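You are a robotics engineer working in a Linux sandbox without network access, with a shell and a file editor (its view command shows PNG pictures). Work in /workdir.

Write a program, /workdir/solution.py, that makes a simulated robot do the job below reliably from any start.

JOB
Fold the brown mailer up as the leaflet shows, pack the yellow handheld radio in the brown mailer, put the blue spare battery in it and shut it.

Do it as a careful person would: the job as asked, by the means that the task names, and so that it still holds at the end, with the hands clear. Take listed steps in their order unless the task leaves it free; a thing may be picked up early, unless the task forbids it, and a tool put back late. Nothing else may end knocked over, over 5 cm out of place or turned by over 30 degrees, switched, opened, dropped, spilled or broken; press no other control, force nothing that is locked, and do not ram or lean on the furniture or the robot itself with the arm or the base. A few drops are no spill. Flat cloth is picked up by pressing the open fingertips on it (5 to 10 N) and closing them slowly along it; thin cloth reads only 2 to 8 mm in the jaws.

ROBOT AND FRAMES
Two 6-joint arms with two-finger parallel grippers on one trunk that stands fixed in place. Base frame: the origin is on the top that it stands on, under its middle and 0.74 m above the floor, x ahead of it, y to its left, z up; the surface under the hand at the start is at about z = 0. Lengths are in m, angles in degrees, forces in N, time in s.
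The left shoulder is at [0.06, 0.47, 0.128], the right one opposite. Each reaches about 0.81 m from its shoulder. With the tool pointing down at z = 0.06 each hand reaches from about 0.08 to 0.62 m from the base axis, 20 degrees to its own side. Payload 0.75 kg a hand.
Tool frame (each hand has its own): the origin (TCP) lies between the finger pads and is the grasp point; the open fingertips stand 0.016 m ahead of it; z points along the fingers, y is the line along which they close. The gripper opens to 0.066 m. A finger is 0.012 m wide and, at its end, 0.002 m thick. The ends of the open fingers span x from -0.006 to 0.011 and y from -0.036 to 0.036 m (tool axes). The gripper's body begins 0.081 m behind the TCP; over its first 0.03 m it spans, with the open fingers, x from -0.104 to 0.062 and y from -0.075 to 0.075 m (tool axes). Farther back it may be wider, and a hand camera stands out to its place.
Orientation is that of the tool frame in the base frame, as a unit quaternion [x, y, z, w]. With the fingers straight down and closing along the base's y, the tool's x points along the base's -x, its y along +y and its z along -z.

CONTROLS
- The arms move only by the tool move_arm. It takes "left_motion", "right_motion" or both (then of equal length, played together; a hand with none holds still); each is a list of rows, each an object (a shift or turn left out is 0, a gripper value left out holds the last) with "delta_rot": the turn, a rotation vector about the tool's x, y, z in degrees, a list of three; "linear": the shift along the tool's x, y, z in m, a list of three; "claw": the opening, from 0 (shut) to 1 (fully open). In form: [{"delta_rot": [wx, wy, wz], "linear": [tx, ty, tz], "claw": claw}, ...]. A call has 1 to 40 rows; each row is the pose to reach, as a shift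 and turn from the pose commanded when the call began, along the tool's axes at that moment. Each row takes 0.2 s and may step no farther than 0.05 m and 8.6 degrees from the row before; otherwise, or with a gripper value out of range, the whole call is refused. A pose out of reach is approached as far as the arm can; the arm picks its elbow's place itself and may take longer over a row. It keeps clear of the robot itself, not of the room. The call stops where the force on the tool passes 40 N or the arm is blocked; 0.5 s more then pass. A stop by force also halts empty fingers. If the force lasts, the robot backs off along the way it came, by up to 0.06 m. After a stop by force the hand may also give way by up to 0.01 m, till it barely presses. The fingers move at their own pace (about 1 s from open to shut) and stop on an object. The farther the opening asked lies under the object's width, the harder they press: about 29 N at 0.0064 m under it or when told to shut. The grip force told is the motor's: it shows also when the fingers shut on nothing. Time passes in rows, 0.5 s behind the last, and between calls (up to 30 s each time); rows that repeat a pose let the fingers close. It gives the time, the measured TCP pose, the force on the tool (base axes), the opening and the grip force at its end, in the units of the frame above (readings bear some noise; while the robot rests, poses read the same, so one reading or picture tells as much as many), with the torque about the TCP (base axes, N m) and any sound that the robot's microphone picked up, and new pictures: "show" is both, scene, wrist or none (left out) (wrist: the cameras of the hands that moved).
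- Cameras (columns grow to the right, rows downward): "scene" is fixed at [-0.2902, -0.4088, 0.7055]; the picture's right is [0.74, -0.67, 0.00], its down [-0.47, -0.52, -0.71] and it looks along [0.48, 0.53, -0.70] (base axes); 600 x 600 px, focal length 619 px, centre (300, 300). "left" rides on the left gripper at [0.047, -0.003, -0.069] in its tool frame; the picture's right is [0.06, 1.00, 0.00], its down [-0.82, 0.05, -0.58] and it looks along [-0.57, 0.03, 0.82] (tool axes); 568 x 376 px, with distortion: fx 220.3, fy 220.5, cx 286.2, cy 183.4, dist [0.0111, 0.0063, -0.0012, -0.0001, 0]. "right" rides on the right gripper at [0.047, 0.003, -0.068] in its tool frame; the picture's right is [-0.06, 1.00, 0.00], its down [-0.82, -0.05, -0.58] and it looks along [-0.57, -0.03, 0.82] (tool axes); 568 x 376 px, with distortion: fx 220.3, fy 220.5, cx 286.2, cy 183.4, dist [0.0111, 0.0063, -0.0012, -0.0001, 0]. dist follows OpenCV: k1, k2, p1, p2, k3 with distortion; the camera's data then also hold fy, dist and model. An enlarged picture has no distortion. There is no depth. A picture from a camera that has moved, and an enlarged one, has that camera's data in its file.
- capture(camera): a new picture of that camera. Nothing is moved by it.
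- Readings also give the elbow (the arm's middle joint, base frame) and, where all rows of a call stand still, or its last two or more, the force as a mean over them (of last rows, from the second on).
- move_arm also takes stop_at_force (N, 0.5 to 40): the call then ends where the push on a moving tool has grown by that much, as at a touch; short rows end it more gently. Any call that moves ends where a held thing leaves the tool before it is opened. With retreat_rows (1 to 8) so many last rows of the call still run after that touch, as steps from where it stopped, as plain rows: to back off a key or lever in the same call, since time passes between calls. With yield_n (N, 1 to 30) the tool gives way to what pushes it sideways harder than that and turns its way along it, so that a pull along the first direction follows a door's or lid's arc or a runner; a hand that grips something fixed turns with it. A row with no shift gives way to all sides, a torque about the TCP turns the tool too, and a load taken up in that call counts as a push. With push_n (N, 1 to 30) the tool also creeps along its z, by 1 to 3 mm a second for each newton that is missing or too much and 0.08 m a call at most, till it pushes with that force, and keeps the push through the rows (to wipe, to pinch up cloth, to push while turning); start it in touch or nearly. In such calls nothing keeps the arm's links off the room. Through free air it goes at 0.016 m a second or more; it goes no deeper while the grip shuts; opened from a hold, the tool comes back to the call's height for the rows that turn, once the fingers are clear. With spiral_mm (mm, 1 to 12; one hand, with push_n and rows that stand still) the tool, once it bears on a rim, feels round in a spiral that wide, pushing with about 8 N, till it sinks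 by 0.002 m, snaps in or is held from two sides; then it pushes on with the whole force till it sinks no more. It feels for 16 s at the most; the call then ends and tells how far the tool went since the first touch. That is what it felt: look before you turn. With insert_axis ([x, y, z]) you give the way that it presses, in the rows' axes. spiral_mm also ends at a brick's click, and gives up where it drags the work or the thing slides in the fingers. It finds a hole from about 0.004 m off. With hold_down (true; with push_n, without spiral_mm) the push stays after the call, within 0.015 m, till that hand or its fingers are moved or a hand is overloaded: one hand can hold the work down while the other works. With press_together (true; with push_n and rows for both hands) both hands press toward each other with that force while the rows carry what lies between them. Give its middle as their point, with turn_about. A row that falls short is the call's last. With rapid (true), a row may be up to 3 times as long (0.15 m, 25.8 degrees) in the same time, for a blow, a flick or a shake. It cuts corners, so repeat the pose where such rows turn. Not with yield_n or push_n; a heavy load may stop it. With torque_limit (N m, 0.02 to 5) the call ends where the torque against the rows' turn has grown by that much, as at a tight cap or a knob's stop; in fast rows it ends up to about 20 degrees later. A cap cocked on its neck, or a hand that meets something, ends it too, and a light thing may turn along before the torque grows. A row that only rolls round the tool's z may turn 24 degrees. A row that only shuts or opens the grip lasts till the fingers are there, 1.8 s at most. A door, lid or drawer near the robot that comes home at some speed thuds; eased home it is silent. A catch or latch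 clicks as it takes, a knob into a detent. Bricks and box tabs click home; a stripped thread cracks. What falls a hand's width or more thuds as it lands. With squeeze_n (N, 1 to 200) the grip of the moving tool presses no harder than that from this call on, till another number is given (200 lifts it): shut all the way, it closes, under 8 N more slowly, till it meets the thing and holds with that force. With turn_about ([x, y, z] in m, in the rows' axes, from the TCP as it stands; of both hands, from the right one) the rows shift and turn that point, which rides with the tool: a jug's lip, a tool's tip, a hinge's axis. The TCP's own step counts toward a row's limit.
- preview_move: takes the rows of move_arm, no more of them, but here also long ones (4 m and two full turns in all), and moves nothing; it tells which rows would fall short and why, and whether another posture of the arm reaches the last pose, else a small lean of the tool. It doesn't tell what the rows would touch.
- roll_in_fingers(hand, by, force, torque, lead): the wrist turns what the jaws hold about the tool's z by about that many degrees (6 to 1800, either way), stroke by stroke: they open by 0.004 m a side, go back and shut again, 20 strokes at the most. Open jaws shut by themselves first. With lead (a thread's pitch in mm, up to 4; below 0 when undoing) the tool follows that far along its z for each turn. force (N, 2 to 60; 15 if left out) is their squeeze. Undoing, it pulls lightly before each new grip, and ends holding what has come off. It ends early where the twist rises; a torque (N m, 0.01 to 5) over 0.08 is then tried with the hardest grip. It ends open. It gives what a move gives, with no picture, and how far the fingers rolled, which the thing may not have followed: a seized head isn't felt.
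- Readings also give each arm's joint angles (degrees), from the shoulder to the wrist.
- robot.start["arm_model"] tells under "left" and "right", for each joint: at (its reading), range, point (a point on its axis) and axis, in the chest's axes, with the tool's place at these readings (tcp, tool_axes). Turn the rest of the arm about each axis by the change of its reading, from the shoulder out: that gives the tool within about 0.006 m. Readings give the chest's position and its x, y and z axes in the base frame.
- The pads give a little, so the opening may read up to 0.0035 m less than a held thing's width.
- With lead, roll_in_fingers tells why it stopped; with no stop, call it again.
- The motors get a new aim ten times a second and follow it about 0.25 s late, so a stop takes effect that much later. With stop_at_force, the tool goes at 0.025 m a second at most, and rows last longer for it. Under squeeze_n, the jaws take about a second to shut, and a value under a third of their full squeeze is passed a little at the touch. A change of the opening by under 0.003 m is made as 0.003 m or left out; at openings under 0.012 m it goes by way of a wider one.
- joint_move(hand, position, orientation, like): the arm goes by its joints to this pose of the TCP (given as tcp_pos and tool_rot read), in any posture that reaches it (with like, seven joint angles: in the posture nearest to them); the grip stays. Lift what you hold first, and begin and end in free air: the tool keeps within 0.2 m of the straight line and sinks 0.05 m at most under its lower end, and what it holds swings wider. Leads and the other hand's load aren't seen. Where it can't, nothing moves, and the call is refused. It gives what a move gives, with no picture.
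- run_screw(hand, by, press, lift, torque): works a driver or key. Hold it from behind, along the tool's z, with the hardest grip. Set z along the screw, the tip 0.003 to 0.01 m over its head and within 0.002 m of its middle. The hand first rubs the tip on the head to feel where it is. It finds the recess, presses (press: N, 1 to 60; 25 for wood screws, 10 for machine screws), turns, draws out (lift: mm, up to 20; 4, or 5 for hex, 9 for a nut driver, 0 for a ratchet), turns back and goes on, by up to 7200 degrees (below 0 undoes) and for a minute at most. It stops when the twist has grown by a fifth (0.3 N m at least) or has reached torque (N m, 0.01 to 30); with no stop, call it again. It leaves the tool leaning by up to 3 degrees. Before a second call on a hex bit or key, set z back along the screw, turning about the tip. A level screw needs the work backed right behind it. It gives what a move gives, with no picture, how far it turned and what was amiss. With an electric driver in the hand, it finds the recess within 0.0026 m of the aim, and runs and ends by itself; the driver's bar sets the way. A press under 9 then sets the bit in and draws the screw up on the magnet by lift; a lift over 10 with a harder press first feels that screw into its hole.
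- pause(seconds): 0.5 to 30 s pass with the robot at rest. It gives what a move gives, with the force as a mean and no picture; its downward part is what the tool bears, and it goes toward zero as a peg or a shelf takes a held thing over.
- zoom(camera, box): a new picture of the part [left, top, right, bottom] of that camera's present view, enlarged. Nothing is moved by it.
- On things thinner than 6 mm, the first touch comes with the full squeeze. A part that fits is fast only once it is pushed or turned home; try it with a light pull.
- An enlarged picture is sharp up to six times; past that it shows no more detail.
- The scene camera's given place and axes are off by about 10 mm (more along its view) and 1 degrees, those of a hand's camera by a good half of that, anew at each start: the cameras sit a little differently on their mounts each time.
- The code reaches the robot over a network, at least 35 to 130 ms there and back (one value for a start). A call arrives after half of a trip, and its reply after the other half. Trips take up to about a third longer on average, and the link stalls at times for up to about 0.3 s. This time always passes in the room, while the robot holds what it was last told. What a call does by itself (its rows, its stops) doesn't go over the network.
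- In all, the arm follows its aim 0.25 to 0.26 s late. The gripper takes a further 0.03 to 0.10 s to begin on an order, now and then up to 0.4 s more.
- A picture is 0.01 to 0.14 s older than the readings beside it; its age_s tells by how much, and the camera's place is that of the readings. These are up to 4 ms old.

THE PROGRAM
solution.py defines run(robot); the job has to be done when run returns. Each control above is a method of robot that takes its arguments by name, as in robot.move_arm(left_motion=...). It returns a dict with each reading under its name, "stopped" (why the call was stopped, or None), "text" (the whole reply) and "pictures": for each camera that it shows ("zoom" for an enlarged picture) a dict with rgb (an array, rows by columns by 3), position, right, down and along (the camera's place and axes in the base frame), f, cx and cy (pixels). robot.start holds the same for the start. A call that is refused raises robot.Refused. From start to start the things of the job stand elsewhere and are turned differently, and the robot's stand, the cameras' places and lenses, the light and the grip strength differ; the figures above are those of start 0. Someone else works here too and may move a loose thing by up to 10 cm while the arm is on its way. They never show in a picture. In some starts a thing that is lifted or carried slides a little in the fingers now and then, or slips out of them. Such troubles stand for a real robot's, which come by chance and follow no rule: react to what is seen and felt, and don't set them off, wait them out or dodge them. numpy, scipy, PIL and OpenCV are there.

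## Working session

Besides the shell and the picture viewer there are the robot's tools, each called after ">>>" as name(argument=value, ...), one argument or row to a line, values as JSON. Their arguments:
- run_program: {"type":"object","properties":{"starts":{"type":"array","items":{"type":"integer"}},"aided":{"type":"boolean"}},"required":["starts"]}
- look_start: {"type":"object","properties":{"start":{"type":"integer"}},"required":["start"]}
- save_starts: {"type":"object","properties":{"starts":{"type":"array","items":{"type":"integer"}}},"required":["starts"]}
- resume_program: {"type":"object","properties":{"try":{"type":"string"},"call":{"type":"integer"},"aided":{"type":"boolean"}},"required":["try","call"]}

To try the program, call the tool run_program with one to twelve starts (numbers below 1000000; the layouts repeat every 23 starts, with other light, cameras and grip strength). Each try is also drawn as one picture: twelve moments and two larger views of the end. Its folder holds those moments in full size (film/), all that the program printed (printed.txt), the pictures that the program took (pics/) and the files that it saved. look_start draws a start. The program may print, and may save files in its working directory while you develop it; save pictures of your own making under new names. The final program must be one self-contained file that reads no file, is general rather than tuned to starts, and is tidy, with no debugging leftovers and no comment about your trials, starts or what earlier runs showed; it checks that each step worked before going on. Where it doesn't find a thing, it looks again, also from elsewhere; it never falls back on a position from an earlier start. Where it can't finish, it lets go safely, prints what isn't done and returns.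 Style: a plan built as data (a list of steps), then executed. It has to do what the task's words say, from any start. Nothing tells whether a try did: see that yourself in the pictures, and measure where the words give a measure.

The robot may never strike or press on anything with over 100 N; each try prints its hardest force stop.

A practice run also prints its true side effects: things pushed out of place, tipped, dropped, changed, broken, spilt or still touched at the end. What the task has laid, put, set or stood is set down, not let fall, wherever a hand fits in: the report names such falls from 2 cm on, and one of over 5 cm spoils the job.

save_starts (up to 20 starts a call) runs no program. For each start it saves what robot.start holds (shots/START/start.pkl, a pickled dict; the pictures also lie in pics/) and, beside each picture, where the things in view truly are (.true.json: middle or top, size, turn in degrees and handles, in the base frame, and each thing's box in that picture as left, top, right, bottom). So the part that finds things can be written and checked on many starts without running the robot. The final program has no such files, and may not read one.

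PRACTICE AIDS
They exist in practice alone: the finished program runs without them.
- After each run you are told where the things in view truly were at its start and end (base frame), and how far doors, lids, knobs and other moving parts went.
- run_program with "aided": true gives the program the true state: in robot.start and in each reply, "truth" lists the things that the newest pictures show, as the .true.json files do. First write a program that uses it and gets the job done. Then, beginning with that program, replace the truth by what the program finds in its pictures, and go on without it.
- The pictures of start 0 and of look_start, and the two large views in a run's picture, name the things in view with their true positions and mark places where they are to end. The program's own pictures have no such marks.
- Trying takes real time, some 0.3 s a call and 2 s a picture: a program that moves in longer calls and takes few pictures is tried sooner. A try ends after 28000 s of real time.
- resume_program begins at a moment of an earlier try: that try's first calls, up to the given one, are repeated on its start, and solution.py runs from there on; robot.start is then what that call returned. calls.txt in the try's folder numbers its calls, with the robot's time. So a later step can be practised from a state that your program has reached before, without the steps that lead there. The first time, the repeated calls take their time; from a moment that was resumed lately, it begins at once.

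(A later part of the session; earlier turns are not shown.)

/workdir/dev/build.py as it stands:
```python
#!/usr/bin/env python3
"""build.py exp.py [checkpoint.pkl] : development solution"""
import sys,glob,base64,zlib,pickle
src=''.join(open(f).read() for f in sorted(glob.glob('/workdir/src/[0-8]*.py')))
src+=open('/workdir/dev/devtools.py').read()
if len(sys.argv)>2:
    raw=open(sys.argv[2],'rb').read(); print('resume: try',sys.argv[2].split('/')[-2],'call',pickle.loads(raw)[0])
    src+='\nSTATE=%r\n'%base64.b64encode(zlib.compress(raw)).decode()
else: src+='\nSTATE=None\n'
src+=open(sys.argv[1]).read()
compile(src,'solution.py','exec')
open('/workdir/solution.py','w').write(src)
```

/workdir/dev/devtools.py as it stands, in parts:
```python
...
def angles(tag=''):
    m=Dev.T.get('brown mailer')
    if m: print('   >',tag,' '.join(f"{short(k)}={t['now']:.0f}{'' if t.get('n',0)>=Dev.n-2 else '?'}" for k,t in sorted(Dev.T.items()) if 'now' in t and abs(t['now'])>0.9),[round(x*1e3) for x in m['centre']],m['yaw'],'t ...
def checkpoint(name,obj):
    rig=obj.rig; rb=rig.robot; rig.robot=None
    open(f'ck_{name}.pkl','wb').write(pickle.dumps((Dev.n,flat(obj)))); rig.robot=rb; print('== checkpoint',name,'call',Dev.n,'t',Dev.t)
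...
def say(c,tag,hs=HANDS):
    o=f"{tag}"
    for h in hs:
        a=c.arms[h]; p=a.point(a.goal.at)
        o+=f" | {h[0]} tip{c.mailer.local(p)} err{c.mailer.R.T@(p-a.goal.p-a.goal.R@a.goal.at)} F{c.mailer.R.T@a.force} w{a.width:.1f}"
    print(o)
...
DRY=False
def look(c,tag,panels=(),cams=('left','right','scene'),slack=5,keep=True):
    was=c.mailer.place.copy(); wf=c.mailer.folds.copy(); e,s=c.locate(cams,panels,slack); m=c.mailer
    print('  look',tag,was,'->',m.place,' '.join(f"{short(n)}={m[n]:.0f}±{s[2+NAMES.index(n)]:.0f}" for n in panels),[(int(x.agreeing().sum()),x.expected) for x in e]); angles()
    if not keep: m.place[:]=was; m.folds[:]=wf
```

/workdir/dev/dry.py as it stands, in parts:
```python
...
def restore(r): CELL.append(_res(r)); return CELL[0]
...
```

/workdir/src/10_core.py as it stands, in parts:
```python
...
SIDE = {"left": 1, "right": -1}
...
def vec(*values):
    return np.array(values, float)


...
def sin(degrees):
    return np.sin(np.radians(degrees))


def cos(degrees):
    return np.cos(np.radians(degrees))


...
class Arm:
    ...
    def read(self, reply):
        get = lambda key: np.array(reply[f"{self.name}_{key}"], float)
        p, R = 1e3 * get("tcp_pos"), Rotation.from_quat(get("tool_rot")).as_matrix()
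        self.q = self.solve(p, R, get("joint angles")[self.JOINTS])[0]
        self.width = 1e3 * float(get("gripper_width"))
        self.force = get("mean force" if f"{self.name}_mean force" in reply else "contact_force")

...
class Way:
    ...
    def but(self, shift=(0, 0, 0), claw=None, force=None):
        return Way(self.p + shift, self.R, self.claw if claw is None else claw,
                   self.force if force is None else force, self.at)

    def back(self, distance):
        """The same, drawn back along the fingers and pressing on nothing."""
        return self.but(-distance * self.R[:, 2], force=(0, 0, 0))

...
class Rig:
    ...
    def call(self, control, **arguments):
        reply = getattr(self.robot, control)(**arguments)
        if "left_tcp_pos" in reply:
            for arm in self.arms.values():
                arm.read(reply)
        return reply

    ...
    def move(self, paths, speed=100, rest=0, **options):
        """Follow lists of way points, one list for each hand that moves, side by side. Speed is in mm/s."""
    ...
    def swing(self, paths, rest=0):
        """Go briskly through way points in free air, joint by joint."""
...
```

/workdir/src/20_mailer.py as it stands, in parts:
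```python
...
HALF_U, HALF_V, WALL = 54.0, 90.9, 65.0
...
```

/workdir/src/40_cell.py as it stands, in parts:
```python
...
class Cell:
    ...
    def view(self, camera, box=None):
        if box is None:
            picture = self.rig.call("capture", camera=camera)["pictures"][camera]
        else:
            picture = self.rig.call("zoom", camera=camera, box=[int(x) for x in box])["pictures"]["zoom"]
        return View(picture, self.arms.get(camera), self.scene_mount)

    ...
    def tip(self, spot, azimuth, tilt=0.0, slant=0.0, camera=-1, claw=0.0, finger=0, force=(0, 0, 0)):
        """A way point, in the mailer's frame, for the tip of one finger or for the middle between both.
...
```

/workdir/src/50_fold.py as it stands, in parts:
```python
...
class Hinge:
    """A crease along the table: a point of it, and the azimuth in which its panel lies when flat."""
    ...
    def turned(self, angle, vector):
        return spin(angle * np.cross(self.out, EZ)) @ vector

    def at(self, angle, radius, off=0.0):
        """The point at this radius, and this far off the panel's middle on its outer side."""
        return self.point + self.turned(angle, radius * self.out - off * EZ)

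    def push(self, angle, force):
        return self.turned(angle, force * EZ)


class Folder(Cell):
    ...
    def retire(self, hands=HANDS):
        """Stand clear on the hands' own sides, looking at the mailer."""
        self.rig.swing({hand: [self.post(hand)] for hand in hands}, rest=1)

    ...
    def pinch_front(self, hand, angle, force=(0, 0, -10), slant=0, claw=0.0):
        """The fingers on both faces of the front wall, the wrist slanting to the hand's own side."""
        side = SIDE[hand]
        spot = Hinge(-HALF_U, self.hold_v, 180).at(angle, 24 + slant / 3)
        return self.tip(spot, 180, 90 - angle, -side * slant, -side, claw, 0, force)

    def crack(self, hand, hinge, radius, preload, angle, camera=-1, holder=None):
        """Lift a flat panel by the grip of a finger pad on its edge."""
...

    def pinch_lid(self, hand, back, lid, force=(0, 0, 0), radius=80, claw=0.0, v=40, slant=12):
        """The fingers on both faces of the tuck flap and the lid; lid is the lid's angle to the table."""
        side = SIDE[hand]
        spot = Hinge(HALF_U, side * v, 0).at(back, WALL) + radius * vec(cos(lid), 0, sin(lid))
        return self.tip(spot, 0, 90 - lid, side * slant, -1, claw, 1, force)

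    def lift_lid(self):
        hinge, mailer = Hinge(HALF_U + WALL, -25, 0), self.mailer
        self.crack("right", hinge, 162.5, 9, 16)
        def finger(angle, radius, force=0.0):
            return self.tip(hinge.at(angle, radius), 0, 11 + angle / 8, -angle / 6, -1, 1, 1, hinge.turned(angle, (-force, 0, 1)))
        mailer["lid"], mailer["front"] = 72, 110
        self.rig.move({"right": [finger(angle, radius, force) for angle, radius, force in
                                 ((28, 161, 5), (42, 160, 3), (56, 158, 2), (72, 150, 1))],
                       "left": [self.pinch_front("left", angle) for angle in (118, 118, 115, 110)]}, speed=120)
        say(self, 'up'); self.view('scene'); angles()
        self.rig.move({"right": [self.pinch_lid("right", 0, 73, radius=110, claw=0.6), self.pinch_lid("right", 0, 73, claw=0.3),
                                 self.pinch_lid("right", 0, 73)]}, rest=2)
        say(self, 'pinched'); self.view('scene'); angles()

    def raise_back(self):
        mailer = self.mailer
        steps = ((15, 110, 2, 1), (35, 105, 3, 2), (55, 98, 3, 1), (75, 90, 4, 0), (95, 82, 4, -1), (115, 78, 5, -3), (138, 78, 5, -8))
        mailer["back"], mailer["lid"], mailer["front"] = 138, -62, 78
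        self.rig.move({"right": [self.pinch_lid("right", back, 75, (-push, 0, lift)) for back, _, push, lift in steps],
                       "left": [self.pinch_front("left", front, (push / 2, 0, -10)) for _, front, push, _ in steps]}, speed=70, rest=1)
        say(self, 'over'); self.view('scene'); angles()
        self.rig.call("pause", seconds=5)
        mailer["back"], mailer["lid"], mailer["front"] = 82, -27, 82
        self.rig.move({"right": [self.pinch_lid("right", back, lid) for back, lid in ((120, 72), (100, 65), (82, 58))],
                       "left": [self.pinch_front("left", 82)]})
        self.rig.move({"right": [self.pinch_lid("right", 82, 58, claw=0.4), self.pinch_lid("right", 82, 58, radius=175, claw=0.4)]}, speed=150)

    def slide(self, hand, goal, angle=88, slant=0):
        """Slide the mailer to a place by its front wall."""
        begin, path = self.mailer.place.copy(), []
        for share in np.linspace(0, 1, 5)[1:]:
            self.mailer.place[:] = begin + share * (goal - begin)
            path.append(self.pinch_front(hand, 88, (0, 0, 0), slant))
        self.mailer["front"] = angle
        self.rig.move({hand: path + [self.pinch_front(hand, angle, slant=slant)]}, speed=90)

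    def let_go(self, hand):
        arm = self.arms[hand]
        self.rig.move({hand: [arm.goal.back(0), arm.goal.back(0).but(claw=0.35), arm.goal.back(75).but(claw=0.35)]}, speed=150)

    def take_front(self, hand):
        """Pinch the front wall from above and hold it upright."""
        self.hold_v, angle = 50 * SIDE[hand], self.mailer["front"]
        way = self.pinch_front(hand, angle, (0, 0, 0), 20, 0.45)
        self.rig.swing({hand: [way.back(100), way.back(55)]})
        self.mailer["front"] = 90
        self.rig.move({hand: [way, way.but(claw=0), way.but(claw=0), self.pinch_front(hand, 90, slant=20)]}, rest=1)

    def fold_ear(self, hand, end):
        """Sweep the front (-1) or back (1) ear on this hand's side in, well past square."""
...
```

>>> resume_program(
  try="019_start14",
  call=37,
  aided=true,
)

```text
start 14: the program ran to its end; ended at 125 s after 38 calls; force stops 0; side effects: none; picture: runs/020_start14/film.png
truly, at the start (base frame, m): brown mailer middle [0.156, 0.147, 0.002], turned -92.0 degrees; yellow handheld radio middle [0.136, -0.223, 0.021], turned -86.0 degrees; brown mailer inside top [0.16, 0.147, 0.003], turned -92.0 degrees; blue spare battery middle [0.035, -0.221, 0.019], turned -93.0 degrees; brown mailer lid middle [0.327, 0.141, 0.002], turned to -0.0 degrees (shut 90.0, open 0.0); brown mailer back wall middle [0.242, 0.144, 0.002], turned to -0.0 degrees (shut 90.0, open 0.0); brown mailer left lid wing middle [0.331, 0.244, 0.002], turned to 0.0 degrees (shut 90.0, open 0.0); brown mailer left back ear middle [0.245, 0.255, 0.002], turned to 0.0 degrees (shut 90.0, open 0.0); brown mailer tuck flap middle [0.408, 0.138, 0.002], turned to -0.0 degrees (shut 90.0, open 0.0); brown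 mailer right lid wing middle [0.323, 0.037, 0.002], turned to 0.0 degrees (shut 90.0, open 0.0); brown mailer right back ear middle [0.237, 0.033, 0.002], turned to 0.0 degrees (shut 90.0, open 0.0); brown mailer left outer wall middle [0.161, 0.271, 0.002], turned to -0.0 degrees (shut 90.0, open 0.0); brown mailer left wall top middle [0.162, 0.307, 0.002], turned to 0.0 degrees (shut 90.0, open 0.0); brown mailer right inner wall middle [0.148, -0.047, 0.002], turned to 0.0 degrees (shut 90.0, open 0.0); mailer leaflet middle [0.565, -0.026, 0.133], turned -82.0 degrees; brown mailer right outer wall middle [0.151, 0.024, 0.002], turned to -0.0 degrees (shut 90.0, open 0.0)
truly, at the end (base frame, m): brown mailer middle [0.22, 0.143, 0.002], turned -90.0 degrees; yellow handheld radio middle [0.136, -0.223, 0.021], turned -86.0 degrees; brown mailer inside top [0.224, 0.143, 0.003], turned -90.0 degrees; blue spare battery middle [0.035, -0.221, 0.019], turned -93.0 degrees; brown mailer left front ear middle [0.159, 0.254, 0.032], turned to -1.2 degrees (shut 90.0, open 0.0); brown mailer right front ear middle [0.16, 0.031, 0.032], turned to -1.2 degrees (shut 90.0, open 0.0); brown mailer left wall top middle [0.219, 0.302, 0.002], turned to 0.0 degrees (shut 90.0, open 0.0); brown mailer left outer wall middle [0.219, 0.266, 0.002], turned to 0.1 degrees (shut 90.0, open 0.0); brown mailer right wall top middle [0.221, -0.017, 0.002], turned to 0.0 degrees (shut 90.0, open 0.0); brown mailer left inner wall middle [0.219, 0.337, 0.002], turned to -0.0 degrees (shut 90.0, open 0.0); brown mailer right outer wall middle [0.221, 0.019, 0.002], turned to 0.1 degrees (shut 90.0, open 0.0); brown mailer right inner wall middle [0.221, -0.052, 0.002], turned to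 0.0 degrees (shut 90.0, open 0.0); brown mailer left back ear middle [0.304, 0.255, 0.002], turned to 0.2 degrees (shut 90.0, open 0.0); brown mailer right back ear middle [0.306, 0.032, 0.002], turned to 0.2 degrees (shut 90.0, open 0.0); brown mailer front wall middle [0.16, 0.142, 0.033], turned to 79.0 degrees (shut 90.0, open 0.0); brown mailer left lid wing middle [0.385, 0.247, 0.026], turned to 0.2 degrees (shut 90.0, open 0.0)
truly, parts that move: brown mailer lid turns from 90 (shut) to 0 (open) degrees: -0 at the start, -0 to 64.5 on the way, 28 at the end; brown mailer back wall turns from 90 (shut) to 0 (open) degrees: -0 at the start, -0.1 to 4.9 on the way, -0.1 at the end; brown mailer left lid wing turns from 90 (shut) to 0 (open) degrees: 0 at the start, 0 to 0.2 on the way, 0.2 at the end; brown mailer left back ear turns from 90 (shut) to 0 (open) degrees: 0 at the start, -0.1 to 0.2 on the way, 0.2 at the end; brown mailer tuck flap turns from 90 (shut) to 0 (open) degrees: -0 at the start, -0 to 38.7 on the way, 38.6 at the end; brown mailer right lid wing turns from 90 (shut) to 0 (open) degrees: 0 at the start, 0 to 0.1 on the way, 0.1 at the end; brown mailer right back ear turns from 90 (shut) to 0 (open) degrees: 0 at the start, -0.1 to 0.2 on the way, 0.2 at the end; brown mailer left outer wall turns from 90 (shut) to 0 (open) degrees: -0 at the start, -0 to 0.2 on the way, 0.1 at the end
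edge | l tip[-119.3   22.7    1.2] err[0.5 0.7 0.5] F[-16.    3.9   8.9] w65.9 | r tip[38.2 -6.2  3.6] err[ 2.2 -1.2  0.1] F[  8.3 -10.7  23.5] w0.0
lifted | l tip[-100.    26.    40.8] err[6.5 4.  0.1] F[-0.5 -0.5 -2.6] w65.5
   >  front=9 [163, 147, 2] -125.0 tilt 0
  look cracked [157.3 141.2 -34.6] -> [160.1 145.5 -35.6] front=9±1 [(112, 239)]
   >  front=9 [163, 147, 2] -125.0 tilt 0
pinched | l tip[-57.3  25.4  24.6] err[ 0.9  0.4 -0.6] F[ 4.3 -4.4  0.1] w2.0 | r tip[39.1 -9.3  3.7] err[2.8 0.2 0.2] F[ 3.5 -7.6 23.3] w0.0
   >  front=78 [163, 147, 2] -126.0 tilt 0
over | l tip[-36.8  24.7  17.9] err[-0.9 -0.3  0.7] F[-4.7  1.9  3.9] w2.0
   >  front=136 Lfe=-2 Rfe=-2 [162, 147, 2] -126.0 tilt 0
== checkpoint front call 53 t 90.4
edge | l tip[-44.7  25.8  21.8] err[-1.9  0.8 -0.9] F[-6.3  1.3  8.7] w2.0 | r tip[278.5 -27.7   0. ] err[-4.  -2.7 -0.7] F[ 9.7 -4.7  4.5] w65.9
lifted | r tip[274.6 -28.4  38.6] err[-1.8 -3.4 -6.9] F[ 6.4 -2.3 -2.8] w65.9
   >  back=5 front=120 Lfe=-1 lid=6 Rfe=-1 tuck=2 [155, 149, 2] -133.0 tilt 0
up | l tip[-49.9  26.   22.8] err[-4.2  1.  -1.2] F[ 0.4 -1.2  9.3] w2.0 | r tip[179.2 -22.6 152.9] err[13.9  2.4  8.8] F[ 5.6 -4.8  6.2] w65.9
   >  front=112 Lfe=-1 lid=64 Rfe=-1 tuck=8 [155, 151, 2] -132.0 tilt 0
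pinched | l tip[-50.2  25.6  22.9] err[-4.4  0.6 -1.2] F[ 0.8 -1.  10.2] w2.0 | r tip[146.3 -40.6  77.5] err[ 3.9 -0.6 -0.5] F[-1.7  4.4  0.7] w0.0
   >  front=112 Lfe=-1? lid=28 Rfe=-1 tuck=39 [153, 151, 2] -133.0 tilt 0
over | l tip[-61.   25.8  24. ] err[-2.   0.8 -0.9] F[-1.  -1.2  9.6] w2.0 | r tip[ 14.  -54.6 105.9] err[-12.4 -14.6 -16.4] F[ 3.1 -6.4 -1. ] w0.0
   >  front=79 Lfe=-1? lid=28 Rfe=-1 tuck=39 [155, 150, 2] -132.0 tilt 0
  look back [215. 138.   0.] -> [216.9 140.9   0.3] front=77±0 back=77±1 lid=-32±2 tuck=2±3 [(231, 453), (215, 449), (209, 420)]
   >  front=79 Lfe=-1 lid=28? Rfe=-1 tuck=39? [220, 143, 2] -90.0 tilt 0
== checkpoint back call 75 t 124.2
```

```bash
cd /workdir && python3 - <<'EOF'
p='src/50_fold.py'; s=open(p).read()
a=s.index("    def lift_lid(self"); b=s.index("    def raise_back(self")
s=s[:a]+'''    def lift_lid(self):
        hinge, mailer = Hinge(HALF_U + WALL, -25, 0), self.mailer
        self.crack("right", hinge, 162.5, 9, 16)
        def finger(angle, radius, below=0.0, force=0.0):
            tilt = 11 + angle / 8
            spot = hinge.at(angle, radius, 2) - below * vec(sin(tilt), 0, cos(tilt))
            return self.tip(spot, 0, tilt, -angle / 6, -1, 1, 1, hinge.turned(angle, (-force, 0, force / 3)))
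        self.rig.move({"right": [finger(30, 161, 0, 5), finger(45, 160, 0, 3)]}, speed=120)
        say(self, 'up'); self.view('scene'); angles()
        mailer["lid"] = 16
        self.rig.move({"right": [finger(30, 168), finger(18, 180), finger(14, 176, 25), finger(16, 163, 25)]}, speed=150)
        self.view('scene'); angles()
        mailer["lid"], mailer["front"] = 74, 110
        self.rig.move({"right": [finger(angle, 162, 25, 1) for angle in (30, 45, 60, 75)],
                       "left": [self.pinch_front("left", angle) for angle in (118, 118, 115, 110)]}, speed=120)
        say(self, 'up'); self.view('scene'); angles()
        self.rig.move({"right": [self.pinch_lid("right", 0, 73, radius=110, claw=0.6), self.pinch_lid("right", 0, 73, claw=0.3),
                                 self.pinch_lid("right", 0, 73)]}, rest=2)
        say(self, 'pinched'); self.view('scene'); angles()

'''+s[b:]
open(p,'w').write(s)
EOF
cat > dev/e8.py <<'EOF'
def run(robot):
    c=restore(robot)
    c.lift_lid(); c.raise_back(); c.rig.swing({'right':[c.tip((180,-170,170),0,15,-15)]})
    c.slide('left',vec(215,138,0),82); c.let_go('left'); c.retire(); look(c,'back',['front','back','lid','tuck']); checkpoint('back',c)
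    if DRY: c.take_front('left'); c.fold_ear('right',1); c.fold_ear('right',-1)
EOF
python3 dev/build.py dev/e8.py runs/020_start14/ck_front.pkl && python3 dev/dry.py | head -8
```

```text
resume: try 020_start14 call 53
  8s lift_lid run 7 {r.finger/tuck: 0}
  10s lift_lid run 8 {r.finger/tuck: -1}
  12s lift_lid run 9 {r.finger/tuck: -1, r.finger/lid: -1}
  16s raise_back run 15 {r.cam/tuck: 7, r.finger/lid: -1, r.finger/tuck: -1, r.rail/tuck: 6, r.mount/tuck: 5}
  23s raise_back run 6 {r.finger/lid: 0, r.finger/tuck: 1, r.cam/tuck: 7}
  25s raise_back run 7 {r.finger/lid: 1, r.finger/tuck: -1}
  30s let_go run 7 {l.finger/front: 2}
  36s take_front run 10 {l.finger/front: -1}
```

>>> resume_program(
  try="020_start14",
  call=53,
  aided=true,
)

```text
start 14: the program ran to its end; ended at 129 s after 26 calls; force stops 0; side effects: none; picture: runs/021_start14/film.png
truly, at the start (base frame, m): brown mailer middle [0.156, 0.147, 0.002], turned -92.0 degrees; yellow handheld radio middle [0.136, -0.223, 0.021], turned -86.0 degrees; brown mailer inside top [0.16, 0.147, 0.003], turned -92.0 degrees; blue spare battery middle [0.035, -0.221, 0.019], turned -93.0 degrees; brown mailer lid middle [0.327, 0.141, 0.002], turned to -0.0 degrees (shut 90.0, open 0.0); brown mailer back wall middle [0.242, 0.144, 0.002], turned to -0.0 degrees (shut 90.0, open 0.0); brown mailer left lid wing middle [0.331, 0.244, 0.002], turned to 0.0 degrees (shut 90.0, open 0.0); brown mailer left back ear middle [0.245, 0.255, 0.002], turned to 0.0 degrees (shut 90.0, open 0.0); brown mailer tuck flap middle [0.408, 0.138, 0.002], turned to -0.0 degrees (shut 90.0, open 0.0); brown mailer right lid wing middle [0.323, 0.037, 0.002], turned to 0.0 degrees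 (shut 90.0, open 0.0); brown mailer right back ear middle [0.237, 0.033, 0.002], turned to 0.0 degrees (shut 90.0, open 0.0); brown mailer left outer wall middle [0.161, 0.271, 0.002], turned to -0.0 degrees (shut 90.0, open 0.0); brown mailer left wall top middle [0.162, 0.307, 0.002], turned to 0.0 degrees (shut 90.0, open 0.0); brown mailer right inner wall middle [0.148, -0.047, 0.002], turned to 0.0 degrees (shut 90.0, open 0.0); mailer leaflet middle [0.565, -0.026, 0.133], turned -82.0 degrees; brown mailer right outer wall middle [0.151, 0.024, 0.002], turned to -0.0 degrees (shut 90.0, open 0.0)
truly, at the end (base frame, m): brown mailer middle [0.172, 0.148, 0.002], turned -89.0 degrees; yellow handheld radio middle [0.136, -0.223, 0.021], turned -86.0 degrees; brown mailer inside top [0.176, 0.148, 0.003], turned -89.0 degrees; blue spare battery middle [0.035, -0.221, 0.019], turned -93.0 degrees; brown mailer left back ear middle [0.254, 0.261, 0.002], turned to 0.2 degrees (shut 90.0, open 0.0); brown mailer left wall top middle [0.168, 0.307, 0.002], turned to 0.1 degrees (shut 90.0, open 0.0); brown mailer right wall top middle [0.176, -0.012, 0.002], turned to 0.1 degrees (shut 90.0, open 0.0); brown mailer left outer wall middle [0.169, 0.271, 0.002], turned to -0.0 degrees (shut 90.0, open 0.0); brown mailer left front ear middle [0.108, 0.257, 0.032], turned to -1.2 degrees (shut 90.0, open 0.0); brown mailer right inner wall middle [0.177, -0.047, 0.002], turned to 0.1 degrees (shut 90.0, open 0.0); brown mailer right front ear middle [0.114, 0.035, 0.032], turned to -1.2 degrees (shut 90.0, open 0.0); brown mailer right outer wall middle [0.175, 0.024, 0.002], turned to 0.3 degrees (shut 90.0, open 0.0); brown mailer left inner wall middle [0.167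, 0.342, 0.002], turned to 0.1 degrees (shut 90.0, open 0.0); brown mailer right back ear middle [0.26, 0.039, 0.002], turned to 0.2 degrees (shut 90.0, open 0.0); brown mailer left lid wing middle [0.34, 0.255, 0.007], turned to 0.2 degrees (shut 90.0, open 0.0); brown mailer right lid wing middle [0.346, 0.048, 0.007], turned to 0.1 degrees (shut 90.0, open 0.0)
truly, parts that move: brown mailer lid turns from 90 (shut) to 0 (open) degrees: -0 at the start, -0 to 21.3 on the way, 3.6 at the end; brown mailer back wall turns from 90 (shut) to 0 (open) degrees: -0 at the start, -0.1 to 10.9 on the way, 2.3 at the end; brown mailer left lid wing turns from 90 (shut) to 0 (open) degrees: 0 at the start, 0 to 0.2 on the way, 0.2 at the end; brown mailer left back ear turns from 90 (shut) to 0 (open) degrees: 0 at the start, 0 to 0.2 on the way, 0.2 at the end; brown mailer tuck flap turns from 90 (shut) to 0 (open) degrees: -0 at the start, -0 to 7.1 on the way, 0.4 at the end; brown mailer right lid wing turns from 90 (shut) to 0 (open) degrees: 0 at the start, 0 to 0.1 on the way, 0.1 at the end; brown mailer right back ear turns from 90 (shut) to 0 (open) degrees: 0 at the start, 0 to 0.2 on the way, 0.2 at the end; brown mailer left outer wall turns from 90 (shut) to 0 (open) degrees: -0 at the start, -0 to 1.4 on the way, -0 at the end
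edge | l tip[-43.9  25.4  21.9] err[-1.2  0.4 -0.8] F[-5.5  1.3  8.8] w2.0 | r tip[279.4 -26.9   0.1] err[-3.1 -1.9 -0.6] F[ 9.7 -4.8  5.7] w65.9
lifted | r tip[274.6 -28.6  37.6] err[-1.9 -3.6 -8. ] F[ 5.9 -1.9 -1.5] w65.9
   >  back=5 front=120 Lfe=-1 lid=6 Rfe=-1 tuck=2 [155, 149, 2] -133.0 tilt 0
up | l tip[-45.1  25.8  21.5] err[-2.3  0.8 -1.2] F[-6.4  1.3  9.5] w2.0 | r tip[248.9 -26.1 106.7] err[15.3 -1.1 -6.5] F[ 6.1 -2.9 -0.3] w65.9
   >  back=11 front=121 Lfe=-1 lid=21 Rfe=-1 tuck=7 [155, 150, 2] -132.0 tilt 0
   >  front=120 Lfe=-1 lid=4 Rfe=-1 [155, 149, 2] -132.0 tilt 0
up | l tip[-48.2  25.6  23.2] err[-2.4  0.6 -0.9] F[ 3.1 -1.6  9. ] w2.0 | r tip[154.3 -27.7 124. ] err[  0.2  -2.7 -10. ] F[ 0.9  0.4 -2.5] w65.9
   >  front=112 Lfe=-1 lid=4 Rfe=-1 [155, 149, 2] -132.0 tilt 0
pinched | l tip[-48.3  25.6  23.3] err[-2.5  0.6 -0.8] F[ 2.9 -1.3  8.4] w2.0 | r tip[145.7 -40.6  77.1] err[ 3.3 -0.6 -0.9] F[-1.2  4.4  0.4] w0.0
   >  front=111 Lfe=-1 lid=4 Rfe=-1 [155, 149, 2] -132.0 tilt 0
over | l tip[-60.4  25.7  23.9] err[-1.4  0.7 -1.1] F[ 1.2 -2.7  8.1] w2.0 | r tip[ 11.9 -54.3 106.2] err[-14.5 -14.3 -16.1] F[ 4.7 -6.9 -1.7] w0.0
   >  front=78 Lfe=-1 lid=4 Rfe=-1 [155, 149, 2] -132.0 tilt 0
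  look back [215. 138.   0.] -> [214.4 145.8   0.4] front=76±1 back=89±1 lid=-41±2 tuck=0±10 [(57, 430), (35, 449), (44, 466)]
   >  back=2? front=80? Lfe=-1 lid=4? Rfe=-1 [172, 148, 2] -89.0 tilt 0
== checkpoint back call 79 t 128.2
```

```bash
cd /workdir && python3 - <<'EOF'
p='src/50_fold.py'; s=open(p).read()
a=s.index("    def lift_lid(self"); b=s.index("    def raise_back(self")
s=s[:a]+'''    def lift_lid(self):
        hinge, mailer = Hinge(HALF_U + WALL, -25, 0), self.mailer
        self.crack("right", hinge, 162.5, 9, 16)
        def finger(angle, radius, force=0.0):
            return self.tip(hinge.at(angle, radius, 1), 0, 11, -angle / 5, -1, 1, 1, hinge.turned(angle, (-force, 0, force / 3)))
        mailer["lid"], mailer["front"] = 80, 105
        self.rig.move({"right": [finger(angle, 161, force) for angle, force in ((30, 6), (45, 5), (60, 4), (75, 3), (90, 3))],
                       "left": [self.pinch_front("left", angle) for angle in (118, 118, 115, 110, 100)]}, speed=120)
        say(self, 'up'); self.view('scene'); angles()
        mailer["lid"] = 36
        self.rig.move({"right": [finger(70, 168), finger(50, 185), self.pinch_lid("right", 0, 40, radius=180, claw=1, tilt=42)]}, speed=150)
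        look(self, 'lid', ['back', 'lid', 'tuck'], ('right', 'scene'), 2)

    def take_lid(self):
        lid = self.mailer["lid"] + self.mailer["back"]
        self.mailer["lid"], self.mailer["back"] = 55, 0
        self.rig.move({"right": [self.pinch_lid("right", 0, lid, radius=170, claw=1, tilt=42),
                                 self.pinch_lid("right", 0, lid + 3, claw=0.9, tilt=42), self.pinch_lid("right", 0, 55)]}, speed=120, rest=2)
        say(self, 'pinched'); self.view('scene'); angles()

'''+s[b:]
s=s.replace('''claw=0.0, v=40, slant=12):''','''claw=0.0, v=40, slant=12, tilt=None):''')
s=s.replace("return self.tip(spot, 0, 90 - lid, side * slant, -1, claw, 1, force)","return self.tip(spot, 0, tilt or 90 - lid, side * slant, -1, claw, 0, force)")
s=s.replace('''self.pinch_lid("right", back, 75, (-push, 0, lift))''','''self.pinch_lid("right", back, min(75, 55 + back / 3), (-push, 0, lift))''')
open(p,'w').write(s)
EOF
sed -i 's/c.lift_lid(); /c.lift_lid(); c.take_lid(); /' dev/e8.py
python3 dev/build.py dev/e8.py runs/020_start14/ck_front.pkl && python3 dev/dry.py | head -8
```

```text
resume: try 020_start14 call 53
  13s take_lid run 13 {r.cam/tuck: 7, r.finger/lid: -1, r.finger/tuck: -1}
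  17s raise_back run 17 {r.finger/lid: 0, r.finger/tuck: 0, r.cam/tuck: 7, r.rail/tuck: 6, r.mount/tuck: 5}
  24s raise_back run 6 {r.finger/lid: 0, r.finger/tuck: 0, r.cam/tuck: 7}
  26s raise_back run 7 {r.cam/tuck: 7, r.finger/lid: -1, r.finger/tuck: -1}
  31s let_go run 7 {l.finger/front: 2}
  37s take_front run 10 {l.finger/front: -1}
  43s fold_ear run 16 {r.rail/Rwing: 4, r.cam/Rwing: -1, r.finger/Rbe: -1}
  50s fold_ear run 9 {r.cam/Rwing: 0}
```

>>> resume_program(
  try="020_start14",
  call=53,
  aided=true,
)

```text
start 14: the program ran to its end; ended at 130 s after 25 calls; force stops 0; side effects: none; picture: runs/022_start14/film.png
truly, at the start (base frame, m): brown mailer middle [0.156, 0.147, 0.002], turned -92.0 degrees; yellow handheld radio middle [0.136, -0.223, 0.021], turned -86.0 degrees; brown mailer inside top [0.16, 0.147, 0.003], turned -92.0 degrees; blue spare battery middle [0.035, -0.221, 0.019], turned -93.0 degrees; brown mailer lid middle [0.327, 0.141, 0.002], turned to -0.0 degrees (shut 90.0, open 0.0); brown mailer back wall middle [0.242, 0.144, 0.002], turned to -0.0 degrees (shut 90.0, open 0.0); brown mailer left lid wing middle [0.331, 0.244, 0.002], turned to 0.0 degrees (shut 90.0, open 0.0); brown mailer left back ear middle [0.245, 0.255, 0.002], turned to 0.0 degrees (shut 90.0, open 0.0); brown mailer tuck flap middle [0.408, 0.138, 0.002], turned to -0.0 degrees (shut 90.0, open 0.0); brown mailer right lid wing middle [0.323, 0.037, 0.002], turned to 0.0 degrees (shut 90.0, open 0.0); brown mailer right back ear middle [0.237, 0.033, 0.002], turned to 0.0 degrees (shut 90.0, open 0.0); brown mailer left outer wall middle [0.161, 0.271, 0.002], turned to -0.0 degrees (shut 90.0, open 0.0); brown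 mailer left wall top middle [0.162, 0.307, 0.002], turned to 0.0 degrees (shut 90.0, open 0.0); brown mailer right inner wall middle [0.148, -0.047, 0.002], turned to 0.0 degrees (shut 90.0, open 0.0); mailer leaflet middle [0.565, -0.026, 0.133], turned -82.0 degrees; brown mailer right outer wall middle [0.151, 0.024, 0.002], turned to -0.0 degrees (shut 90.0, open 0.0)
truly, at the end (base frame, m): brown mailer middle [0.218, 0.143, 0.002], turned -89.0 degrees; yellow handheld radio middle [0.136, -0.223, 0.021], turned -86.0 degrees; brown mailer inside top [0.222, 0.143, 0.003], turned -89.0 degrees; blue spare battery middle [0.035, -0.221, 0.019], turned -93.0 degrees; brown mailer left front ear middle [0.157, 0.253, 0.032], turned to -0.1 degrees (shut 90.0, open 0.0); brown mailer right front ear middle [0.159, 0.031, 0.032], turned to -1.2 degrees (shut 90.0, open 0.0); brown mailer left wall top middle [0.217, 0.302, 0.002], turned to 0.0 degrees (shut 90.0, open 0.0); brown mailer left outer wall middle [0.217, 0.266, 0.002], turned to 0.4 degrees (shut 90.0, open 0.0); brown mailer right wall top middle [0.22, -0.017, 0.002], turned to -0.5 degrees (shut 90.0, open 0.0); brown mailer left inner wall middle [0.216, 0.337, 0.002], turned to -0.0 degrees (shut 90.0, open 0.0); brown mailer right outer wall middle [0.22, 0.019, 0.002], turned to 0.6 degrees (shut 90.0, open 0.0); brown mailer right inner wall middle [0.22, -0.052, 0.002], turned to -0.6 degrees (shut 90.0, open 0.0); brown mailer left lid wing middle [0.362, 0.248, 0.063], turned to 0.2 degrees (shut 90.0, open 0.0); brown mailer left back ear middle [0.301, 0.255, 0.01], turned to 0.2 degrees (shut 90.0, open 0.0); brown mailer right lid wing middle [0.364, 0.041, 0.063], turned to 0.1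 degrees (shut 90.0, open 0.0); brown mailer right back ear middle [0.304, 0.032, 0.01], turned to 0.2 degrees (shut 90.0, open 0.0)
truly, parts that move: brown mailer lid turns from 90 (shut) to 0 (open) degrees: -0 at the start, -0 to 85.3 on the way, 42.6 at the end; brown mailer back wall turns from 90 (shut) to 0 (open) degrees: -0 at the start, -0 to 40.5 on the way, 15.2 at the end; brown mailer left lid wing turns from 90 (shut) to 0 (open) degrees: 0 at the start, 0 to 0.2 on the way, 0.2 at the end; brown mailer left back ear turns from 90 (shut) to 0 (open) degrees: 0 at the start, 0 to 0.2 on the way, 0.2 at the end; brown mailer tuck flap turns from 90 (shut) to 0 (open) degrees: -0 at the start, -39.8 to 8.6 on the way, -17.8 at the end; brown mailer right lid wing turns from 90 (shut) to 0 (open) degrees: 0 at the start, 0 to 0.1 on the way, 0.1 at the end; brown mailer right back ear turns from 90 (shut) to 0 (open) degrees: 0 at the start, 0 to 0.2 on the way, 0.2 at the end; brown mailer left outer wall turns from 90 (shut) to 0 (open) degrees: -0 at the start, -0 to 0.7 on the way, 0.4 at the end
edge | l tip[-44.1  25.5  21.8] err[-1.4  0.5 -0.9] F[-6.   2.2  9. ] w2.0 | r tip[279.3 -27.2  -0. ] err[-3.2 -2.2 -0.7] F[ 8.6 -5.6  4.8] w65.9
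lifted | r tip[274.6 -28.5  38.2] err[-1.8 -3.5 -7.3] F[ 5.9 -1.9 -3. ] w65.9
   >  back=5 front=120 lid=6 Rfe=-1 tuck=2 [155, 149, 2] -133.0 tilt 0
up | l tip[-52.9  25.9  24.2] err[-3.1  0.9 -0.9] F[ 0.6  0.2 10.9] w2.0 | r tip[120.5 -24.7 167.4] err[0.5 0.3 4.9] F[ 3.4 -8.   6.3] w65.9
   >  front=102 lid=85 Rfe=-1 tuck=9 [155, 151, 2] -132.0 tilt 0
  look lid [155. 145. -42.] -> [152.1 148.5 -42.2] back=1±1 lid=37±1 tuck=2±1 [(100, 175), (309, 405)]
   >  front=102 Lfe=-1 lid=38 Rfe=-1 [155, 151, 2] -132.0 tilt 0
pinched | l tip[-48.7  25.1  24.3] err[-3.2  0.9 -0.9] F[ 0.5 -0.6 10.9] w2.0 | r tip[164.8 -40.7  63.2] err[-0.1 -0.7 -3.8] F[-0.5 -0.9 -2.2] w2.0
   >  front=102 Lfe=-1 lid=53 Rfe=-1 tuck=1 [155, 151, 2] -132.0 tilt 0
over | l tip[-63.7  29.8  24.2] err[-4.7  4.8 -0.8] F[-6.5  3.8 17.3] w2.0 | r tip[ 45.  -39.5 111.9] err[ 18.6   0.5 -10.4] F[13.9 -9.8  8.2] w20.3
   >  back=40 front=81 lid=82 Rfe=-1 tuck=-39 [151, 158, 2] -133.0 tilt 0
  look back [215. 138.   0.] -> [215.4 140.9   0.5] front=77±0 back=67±2 lid=-25±5 tuck=0±8 [(222, 449), (217, 444), (214, 417)]
   >  back=15? front=79? lid=43? Rfe=-1 tuck=-18? [218, 143, 2] -89.0 tilt 0
== checkpoint back call 78 t 129.3
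```

```bash
cd /workdir && python3 - <<'EOF'
p='src/50_fold.py'; s=open(p).read()
a=s.index("    def pinch_lid(self"); b=s.index("    def lift_lid(self")
s=s[:a]+'''    def pinch_lid(self, hand, back, lid, force=(0, 0, 0), claw=0.0, tilt=None):
        """The fingers on both faces of the lid, reaching in over its corner; lid is its angle to the table."""
        side = SIDE[hand]
        spot = Hinge(HALF_U, side * 42, 0).at(back, WALL) + 62 * vec(cos(lid), 0, sin(lid))
        return self.tip(spot, 0, tilt or 90 - lid, side * 40, -1, claw, 0, force)

'''+s[b:]
s=s.replace('self.pinch_lid("right", 0, 40, radius=180, claw=1, tilt=42)','self.pinch_lid("right", 0, 42, claw=1).back(115)')
a=s.index("    def take_lid(self"); b=s.index("    def slide(self")
s=s[:a]+'''    def take_lid(self):
        lid = self.mailer["lid"] + self.mailer["back"]
        self.mailer["lid"], self.mailer["back"] = 50, 0
        way = self.pinch_lid("right", 0, lid, claw=1, tilt=45)
        self.rig.move({"right": [way.back(100), way.but(claw=0.7), self.pinch_lid("right", 0, 50)]}, speed=120, rest=2)
        say(self, 'pinched'); self.view('scene'); angles()

    def raise_back(self):
        mailer, hinge = self.mailer, Hinge(HALF_U, 0, 0)
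        def move(steps, **options):
            forces = [hinge.push(back, 3 + back / 45) + vec(0, 0, lift) for back, _, _, lift in steps]
            mailer["back"], mailer["lid"], mailer["front"] = steps[-1][0], steps[-1][1] - steps[-1][0], steps[-1][2]
            self.rig.move({"right": [self.pinch_lid("right", back, lid, force) for (back, lid, _, _), force in zip(steps, forces)],
                           "left": [self.pinch_front("left", step[2], (-force[0] / 2, 0, -10)) for step, force in zip(steps, forces)]},
                          speed=70, **options)
            say(self, 'over'); self.view('scene'); angles()
        move(((15, 58, 115, 1), (35, 70, 108, 2), (55, 80, 98, 2), (75, 88, 88, 1)))
        move(((95, 88, 80, 0), (115, 82, 78, -1), (138, 75, 78, -4)), rest=1)
        self.rig.call("pause", seconds=5)
        mailer["back"], mailer["lid"], mailer["front"] = 82, -27, 82
        self.rig.move({"right": [self.pinch_lid("right", back, lid) for back, lid in ((120, 72), (100, 65), (82, 58))],
                       "left": [self.pinch_front("left", 82)]})
        way = self.pinch_lid("right", 82, 58, claw=0.4)
        self.rig.move({"right": [way, way.back(100)]}, speed=150)

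'''+s[b:]
open(p,'w').write(s)
EOF
python3 dev/build.py dev/e8.py runs/020_start14/ck_front.pkl && python3 dev/dry.py -v | head -16
```

```text
resume: try 020_start14 call 53
  1s approach crack 3 {} r[51 34 77 16 68  5]
  3s crack lift_lid 5 {} r[52 35 78 16 66  6] l[ 67  17 112   7  77 -73]
  4s crack lift_lid 5 {} r[53 32 74 15 72  8]
  7s lift_lid run 10 {} r[73 24 66  5 68 33] l[ 72   4 125   2  59 -66]
  10s lift_lid run 12 {r.jstep: 20} r[ 44  -1 136 102  37 -62]
  13s take_lid run 13 {r.mount/tuck: 6, r.cam/Rwing: 7, r.finger/lid: -1, r.finger/Rwing: -1, r.finger/tuck: -1} r[ 59  17 120 117  21 -72]
  16s raise_back run 12 {r.mount/tuck: 5, r.cam/Rwing: 5, r.finger/lid: -1, r.finger/Rwing: -1, r.finger/tuck: -1, r.wristangle: 9, r.jstep: 37} r[ 84  17  93 -31  40  64] l[ 77  -3 133  -5  48 -57]
  18s raise_back run 7 {r.mount/tuck: 0, r.cam/Rwing: 3, r.finger/lid: -1, r.finger/Rwing: -1, r.finger/tuck: -1} r[ 86  21  93 -27  29  72] l[ 83  -9 140 -16  39 -43]
  25s raise_back run 6 {r.mount/tuck: 6, r.cam/Rwing: 7, r.finger/lid: 0, r.finger/Rwing: 1, r.finger/tuck: 2, r.wristangle: 11, r.jstep: 24} r[ 71  11 109  33  11  16] l[ 80  -7 138 -11  42 -49]
  27s raise_back run 7 {r.mount/tuck: 6, r.finger/lid: -1, r.finger/Rwing: -1, r.finger/tuck: 0, r.wristangle: 11} r[ 70  -8 119  24  20  24]
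  28s run 3 {} r[ 67  -8 109  14  59  23]
  31s slide run 9 {} l[ 79   4 125 -14  49  -8]
  33s let_go run 7 {l.finger/front: 2} l[ 81  -4 118 -13  64  -9]
  34s retire run 5 {} l[ 43 -28 126   5  73 -52] r[ 68  16  77   8  75 -16]
  36s take_front run 4 {} l[ 73 -23 142  -6  39 -20]
  38s take_front run 10 {l.finger/front: -1} l[ 65 -10 142  13  30 -40]
```

```bash
cd /workdir && python3 - <<'EOF'
p='src/50_fold.py'; s=open(p).read()
s=s.replace('''self.pinch_lid("right", 0, 42, claw=1).back(115)]}, speed=150)
        look(self, 'lid', ['back', 'lid', 'tuck'], ('right', 'scene'), 2)
''','''finger(40, 200)]}, speed=150)
''')
s=s.replace('''        lid = self.mailer["lid"] + self.mailer["back"]
''','''        self.rig.swing({"right": [self.pinch_lid("right", 0, 45, claw=1).back(115)]}, rest=1)
        look(self, 'lid', ['back', 'lid', 'tuck'], ('right', 'scene'), 2)
        lid = self.mailer["lid"] + self.mailer["back"]
''')
open(p,'w').write(s)
EOF
for P in "175,190,-8" "170,200,5" "165,215,0"; do
cat > dev/e8.py <<EOF
def run(robot):
    c=restore(robot)
    c.lift_lid(); c.slide('left',vec($P),115); c.take_lid(); c.raise_back(); c.rig.swing({'right':[c.tip((130,-220,170),0,10,-25)]})
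    c.slide('left',vec(215,138,0),82); c.let_go('left'); c.retire(); look(c,'back',['front','back','lid','tuck']); checkpoint('back',c)
EOF
python3 dev/build.py dev/e8.py runs/020_start14/ck_front.pkl && python3 dev/dry.py -v | sed -n '5,14p' | sed -E 's/r.(finger|mount|cam)\/(lid|Rwing|tuck): -?[0-9]+,? ?//g'; done
```

```text
resume: try 020_start14 call 53
  9s lift_lid run 7 {} r[54 23 74 14 74 11]
  12s slide run 13 {} l[ 59   6 127  17  65 -53]
  14s take_lid run 5 {r.leaflet: 5} r[ 39  46  56  63  76 -34]
  17s take_lid run 13 {r.leaflet: -1, } r[ 50  54  51  61  63 -33]
  20s raise_back run 11 {} r[ 69  31  71  18  39 -14] l[ 78  -7 137  -6  48 -21]
  22s raise_back run 7 {} r[ 71  32  75  34  38 -17] l[ 87  -8 140 -20  46  -3]
  29s raise_back run 6 {} r[ 58  39  62  53  56 -26] l[ 84  -8 139 -14  47 -10]
  31s raise_back run 7 {} r[ 51  28  70  52  64 -28]
  32s run 3 {} r[ 53   9  90  26  63 -27]
  34s slide run 6 {} l[ 79   4 125 -14  49  -8]
resume: try 020_start14 call 53
  9s lift_lid run 7 {} r[54 23 74 14 74 11]
  12s slide run 13 {} l[ 58   2 132  21  60 -45]
resume: try 020_start14 call 53
  9s lift_lid run 7 {} r[54 23 74 14 74 11]
  12s slide run 13 {} l[ 58   0 134  20  61 -49]Traceback (most recent call last):
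  File "/workdir/dev/dry.py", line 65, in <module>
    run(Mock()); print('time',round(Dev.t))
    ~~~^^^^^^^^
  File "<string>", line 909, in run
  File "<string>", line 788, in take_lid
  File "<string>", line 241, in swing
  File "<string>", line 153, in posture
Failed: the right hand cannot reach [414.  95. 116.]
Traceback (most recent call last):
  File "/workdir/dev/dry.py", line 65, in <module>
    run(Mock()); print('time',round(Dev.t))
    ~~~^^^^^^^^
  File "<string>", line 909, in run
  File "<string>", line 788, in take_lid
  File "<string>", line 241, in swing
  File "<string>", line 153, in posture
Failed: the right hand cannot reach [399.  89. 116.]
```

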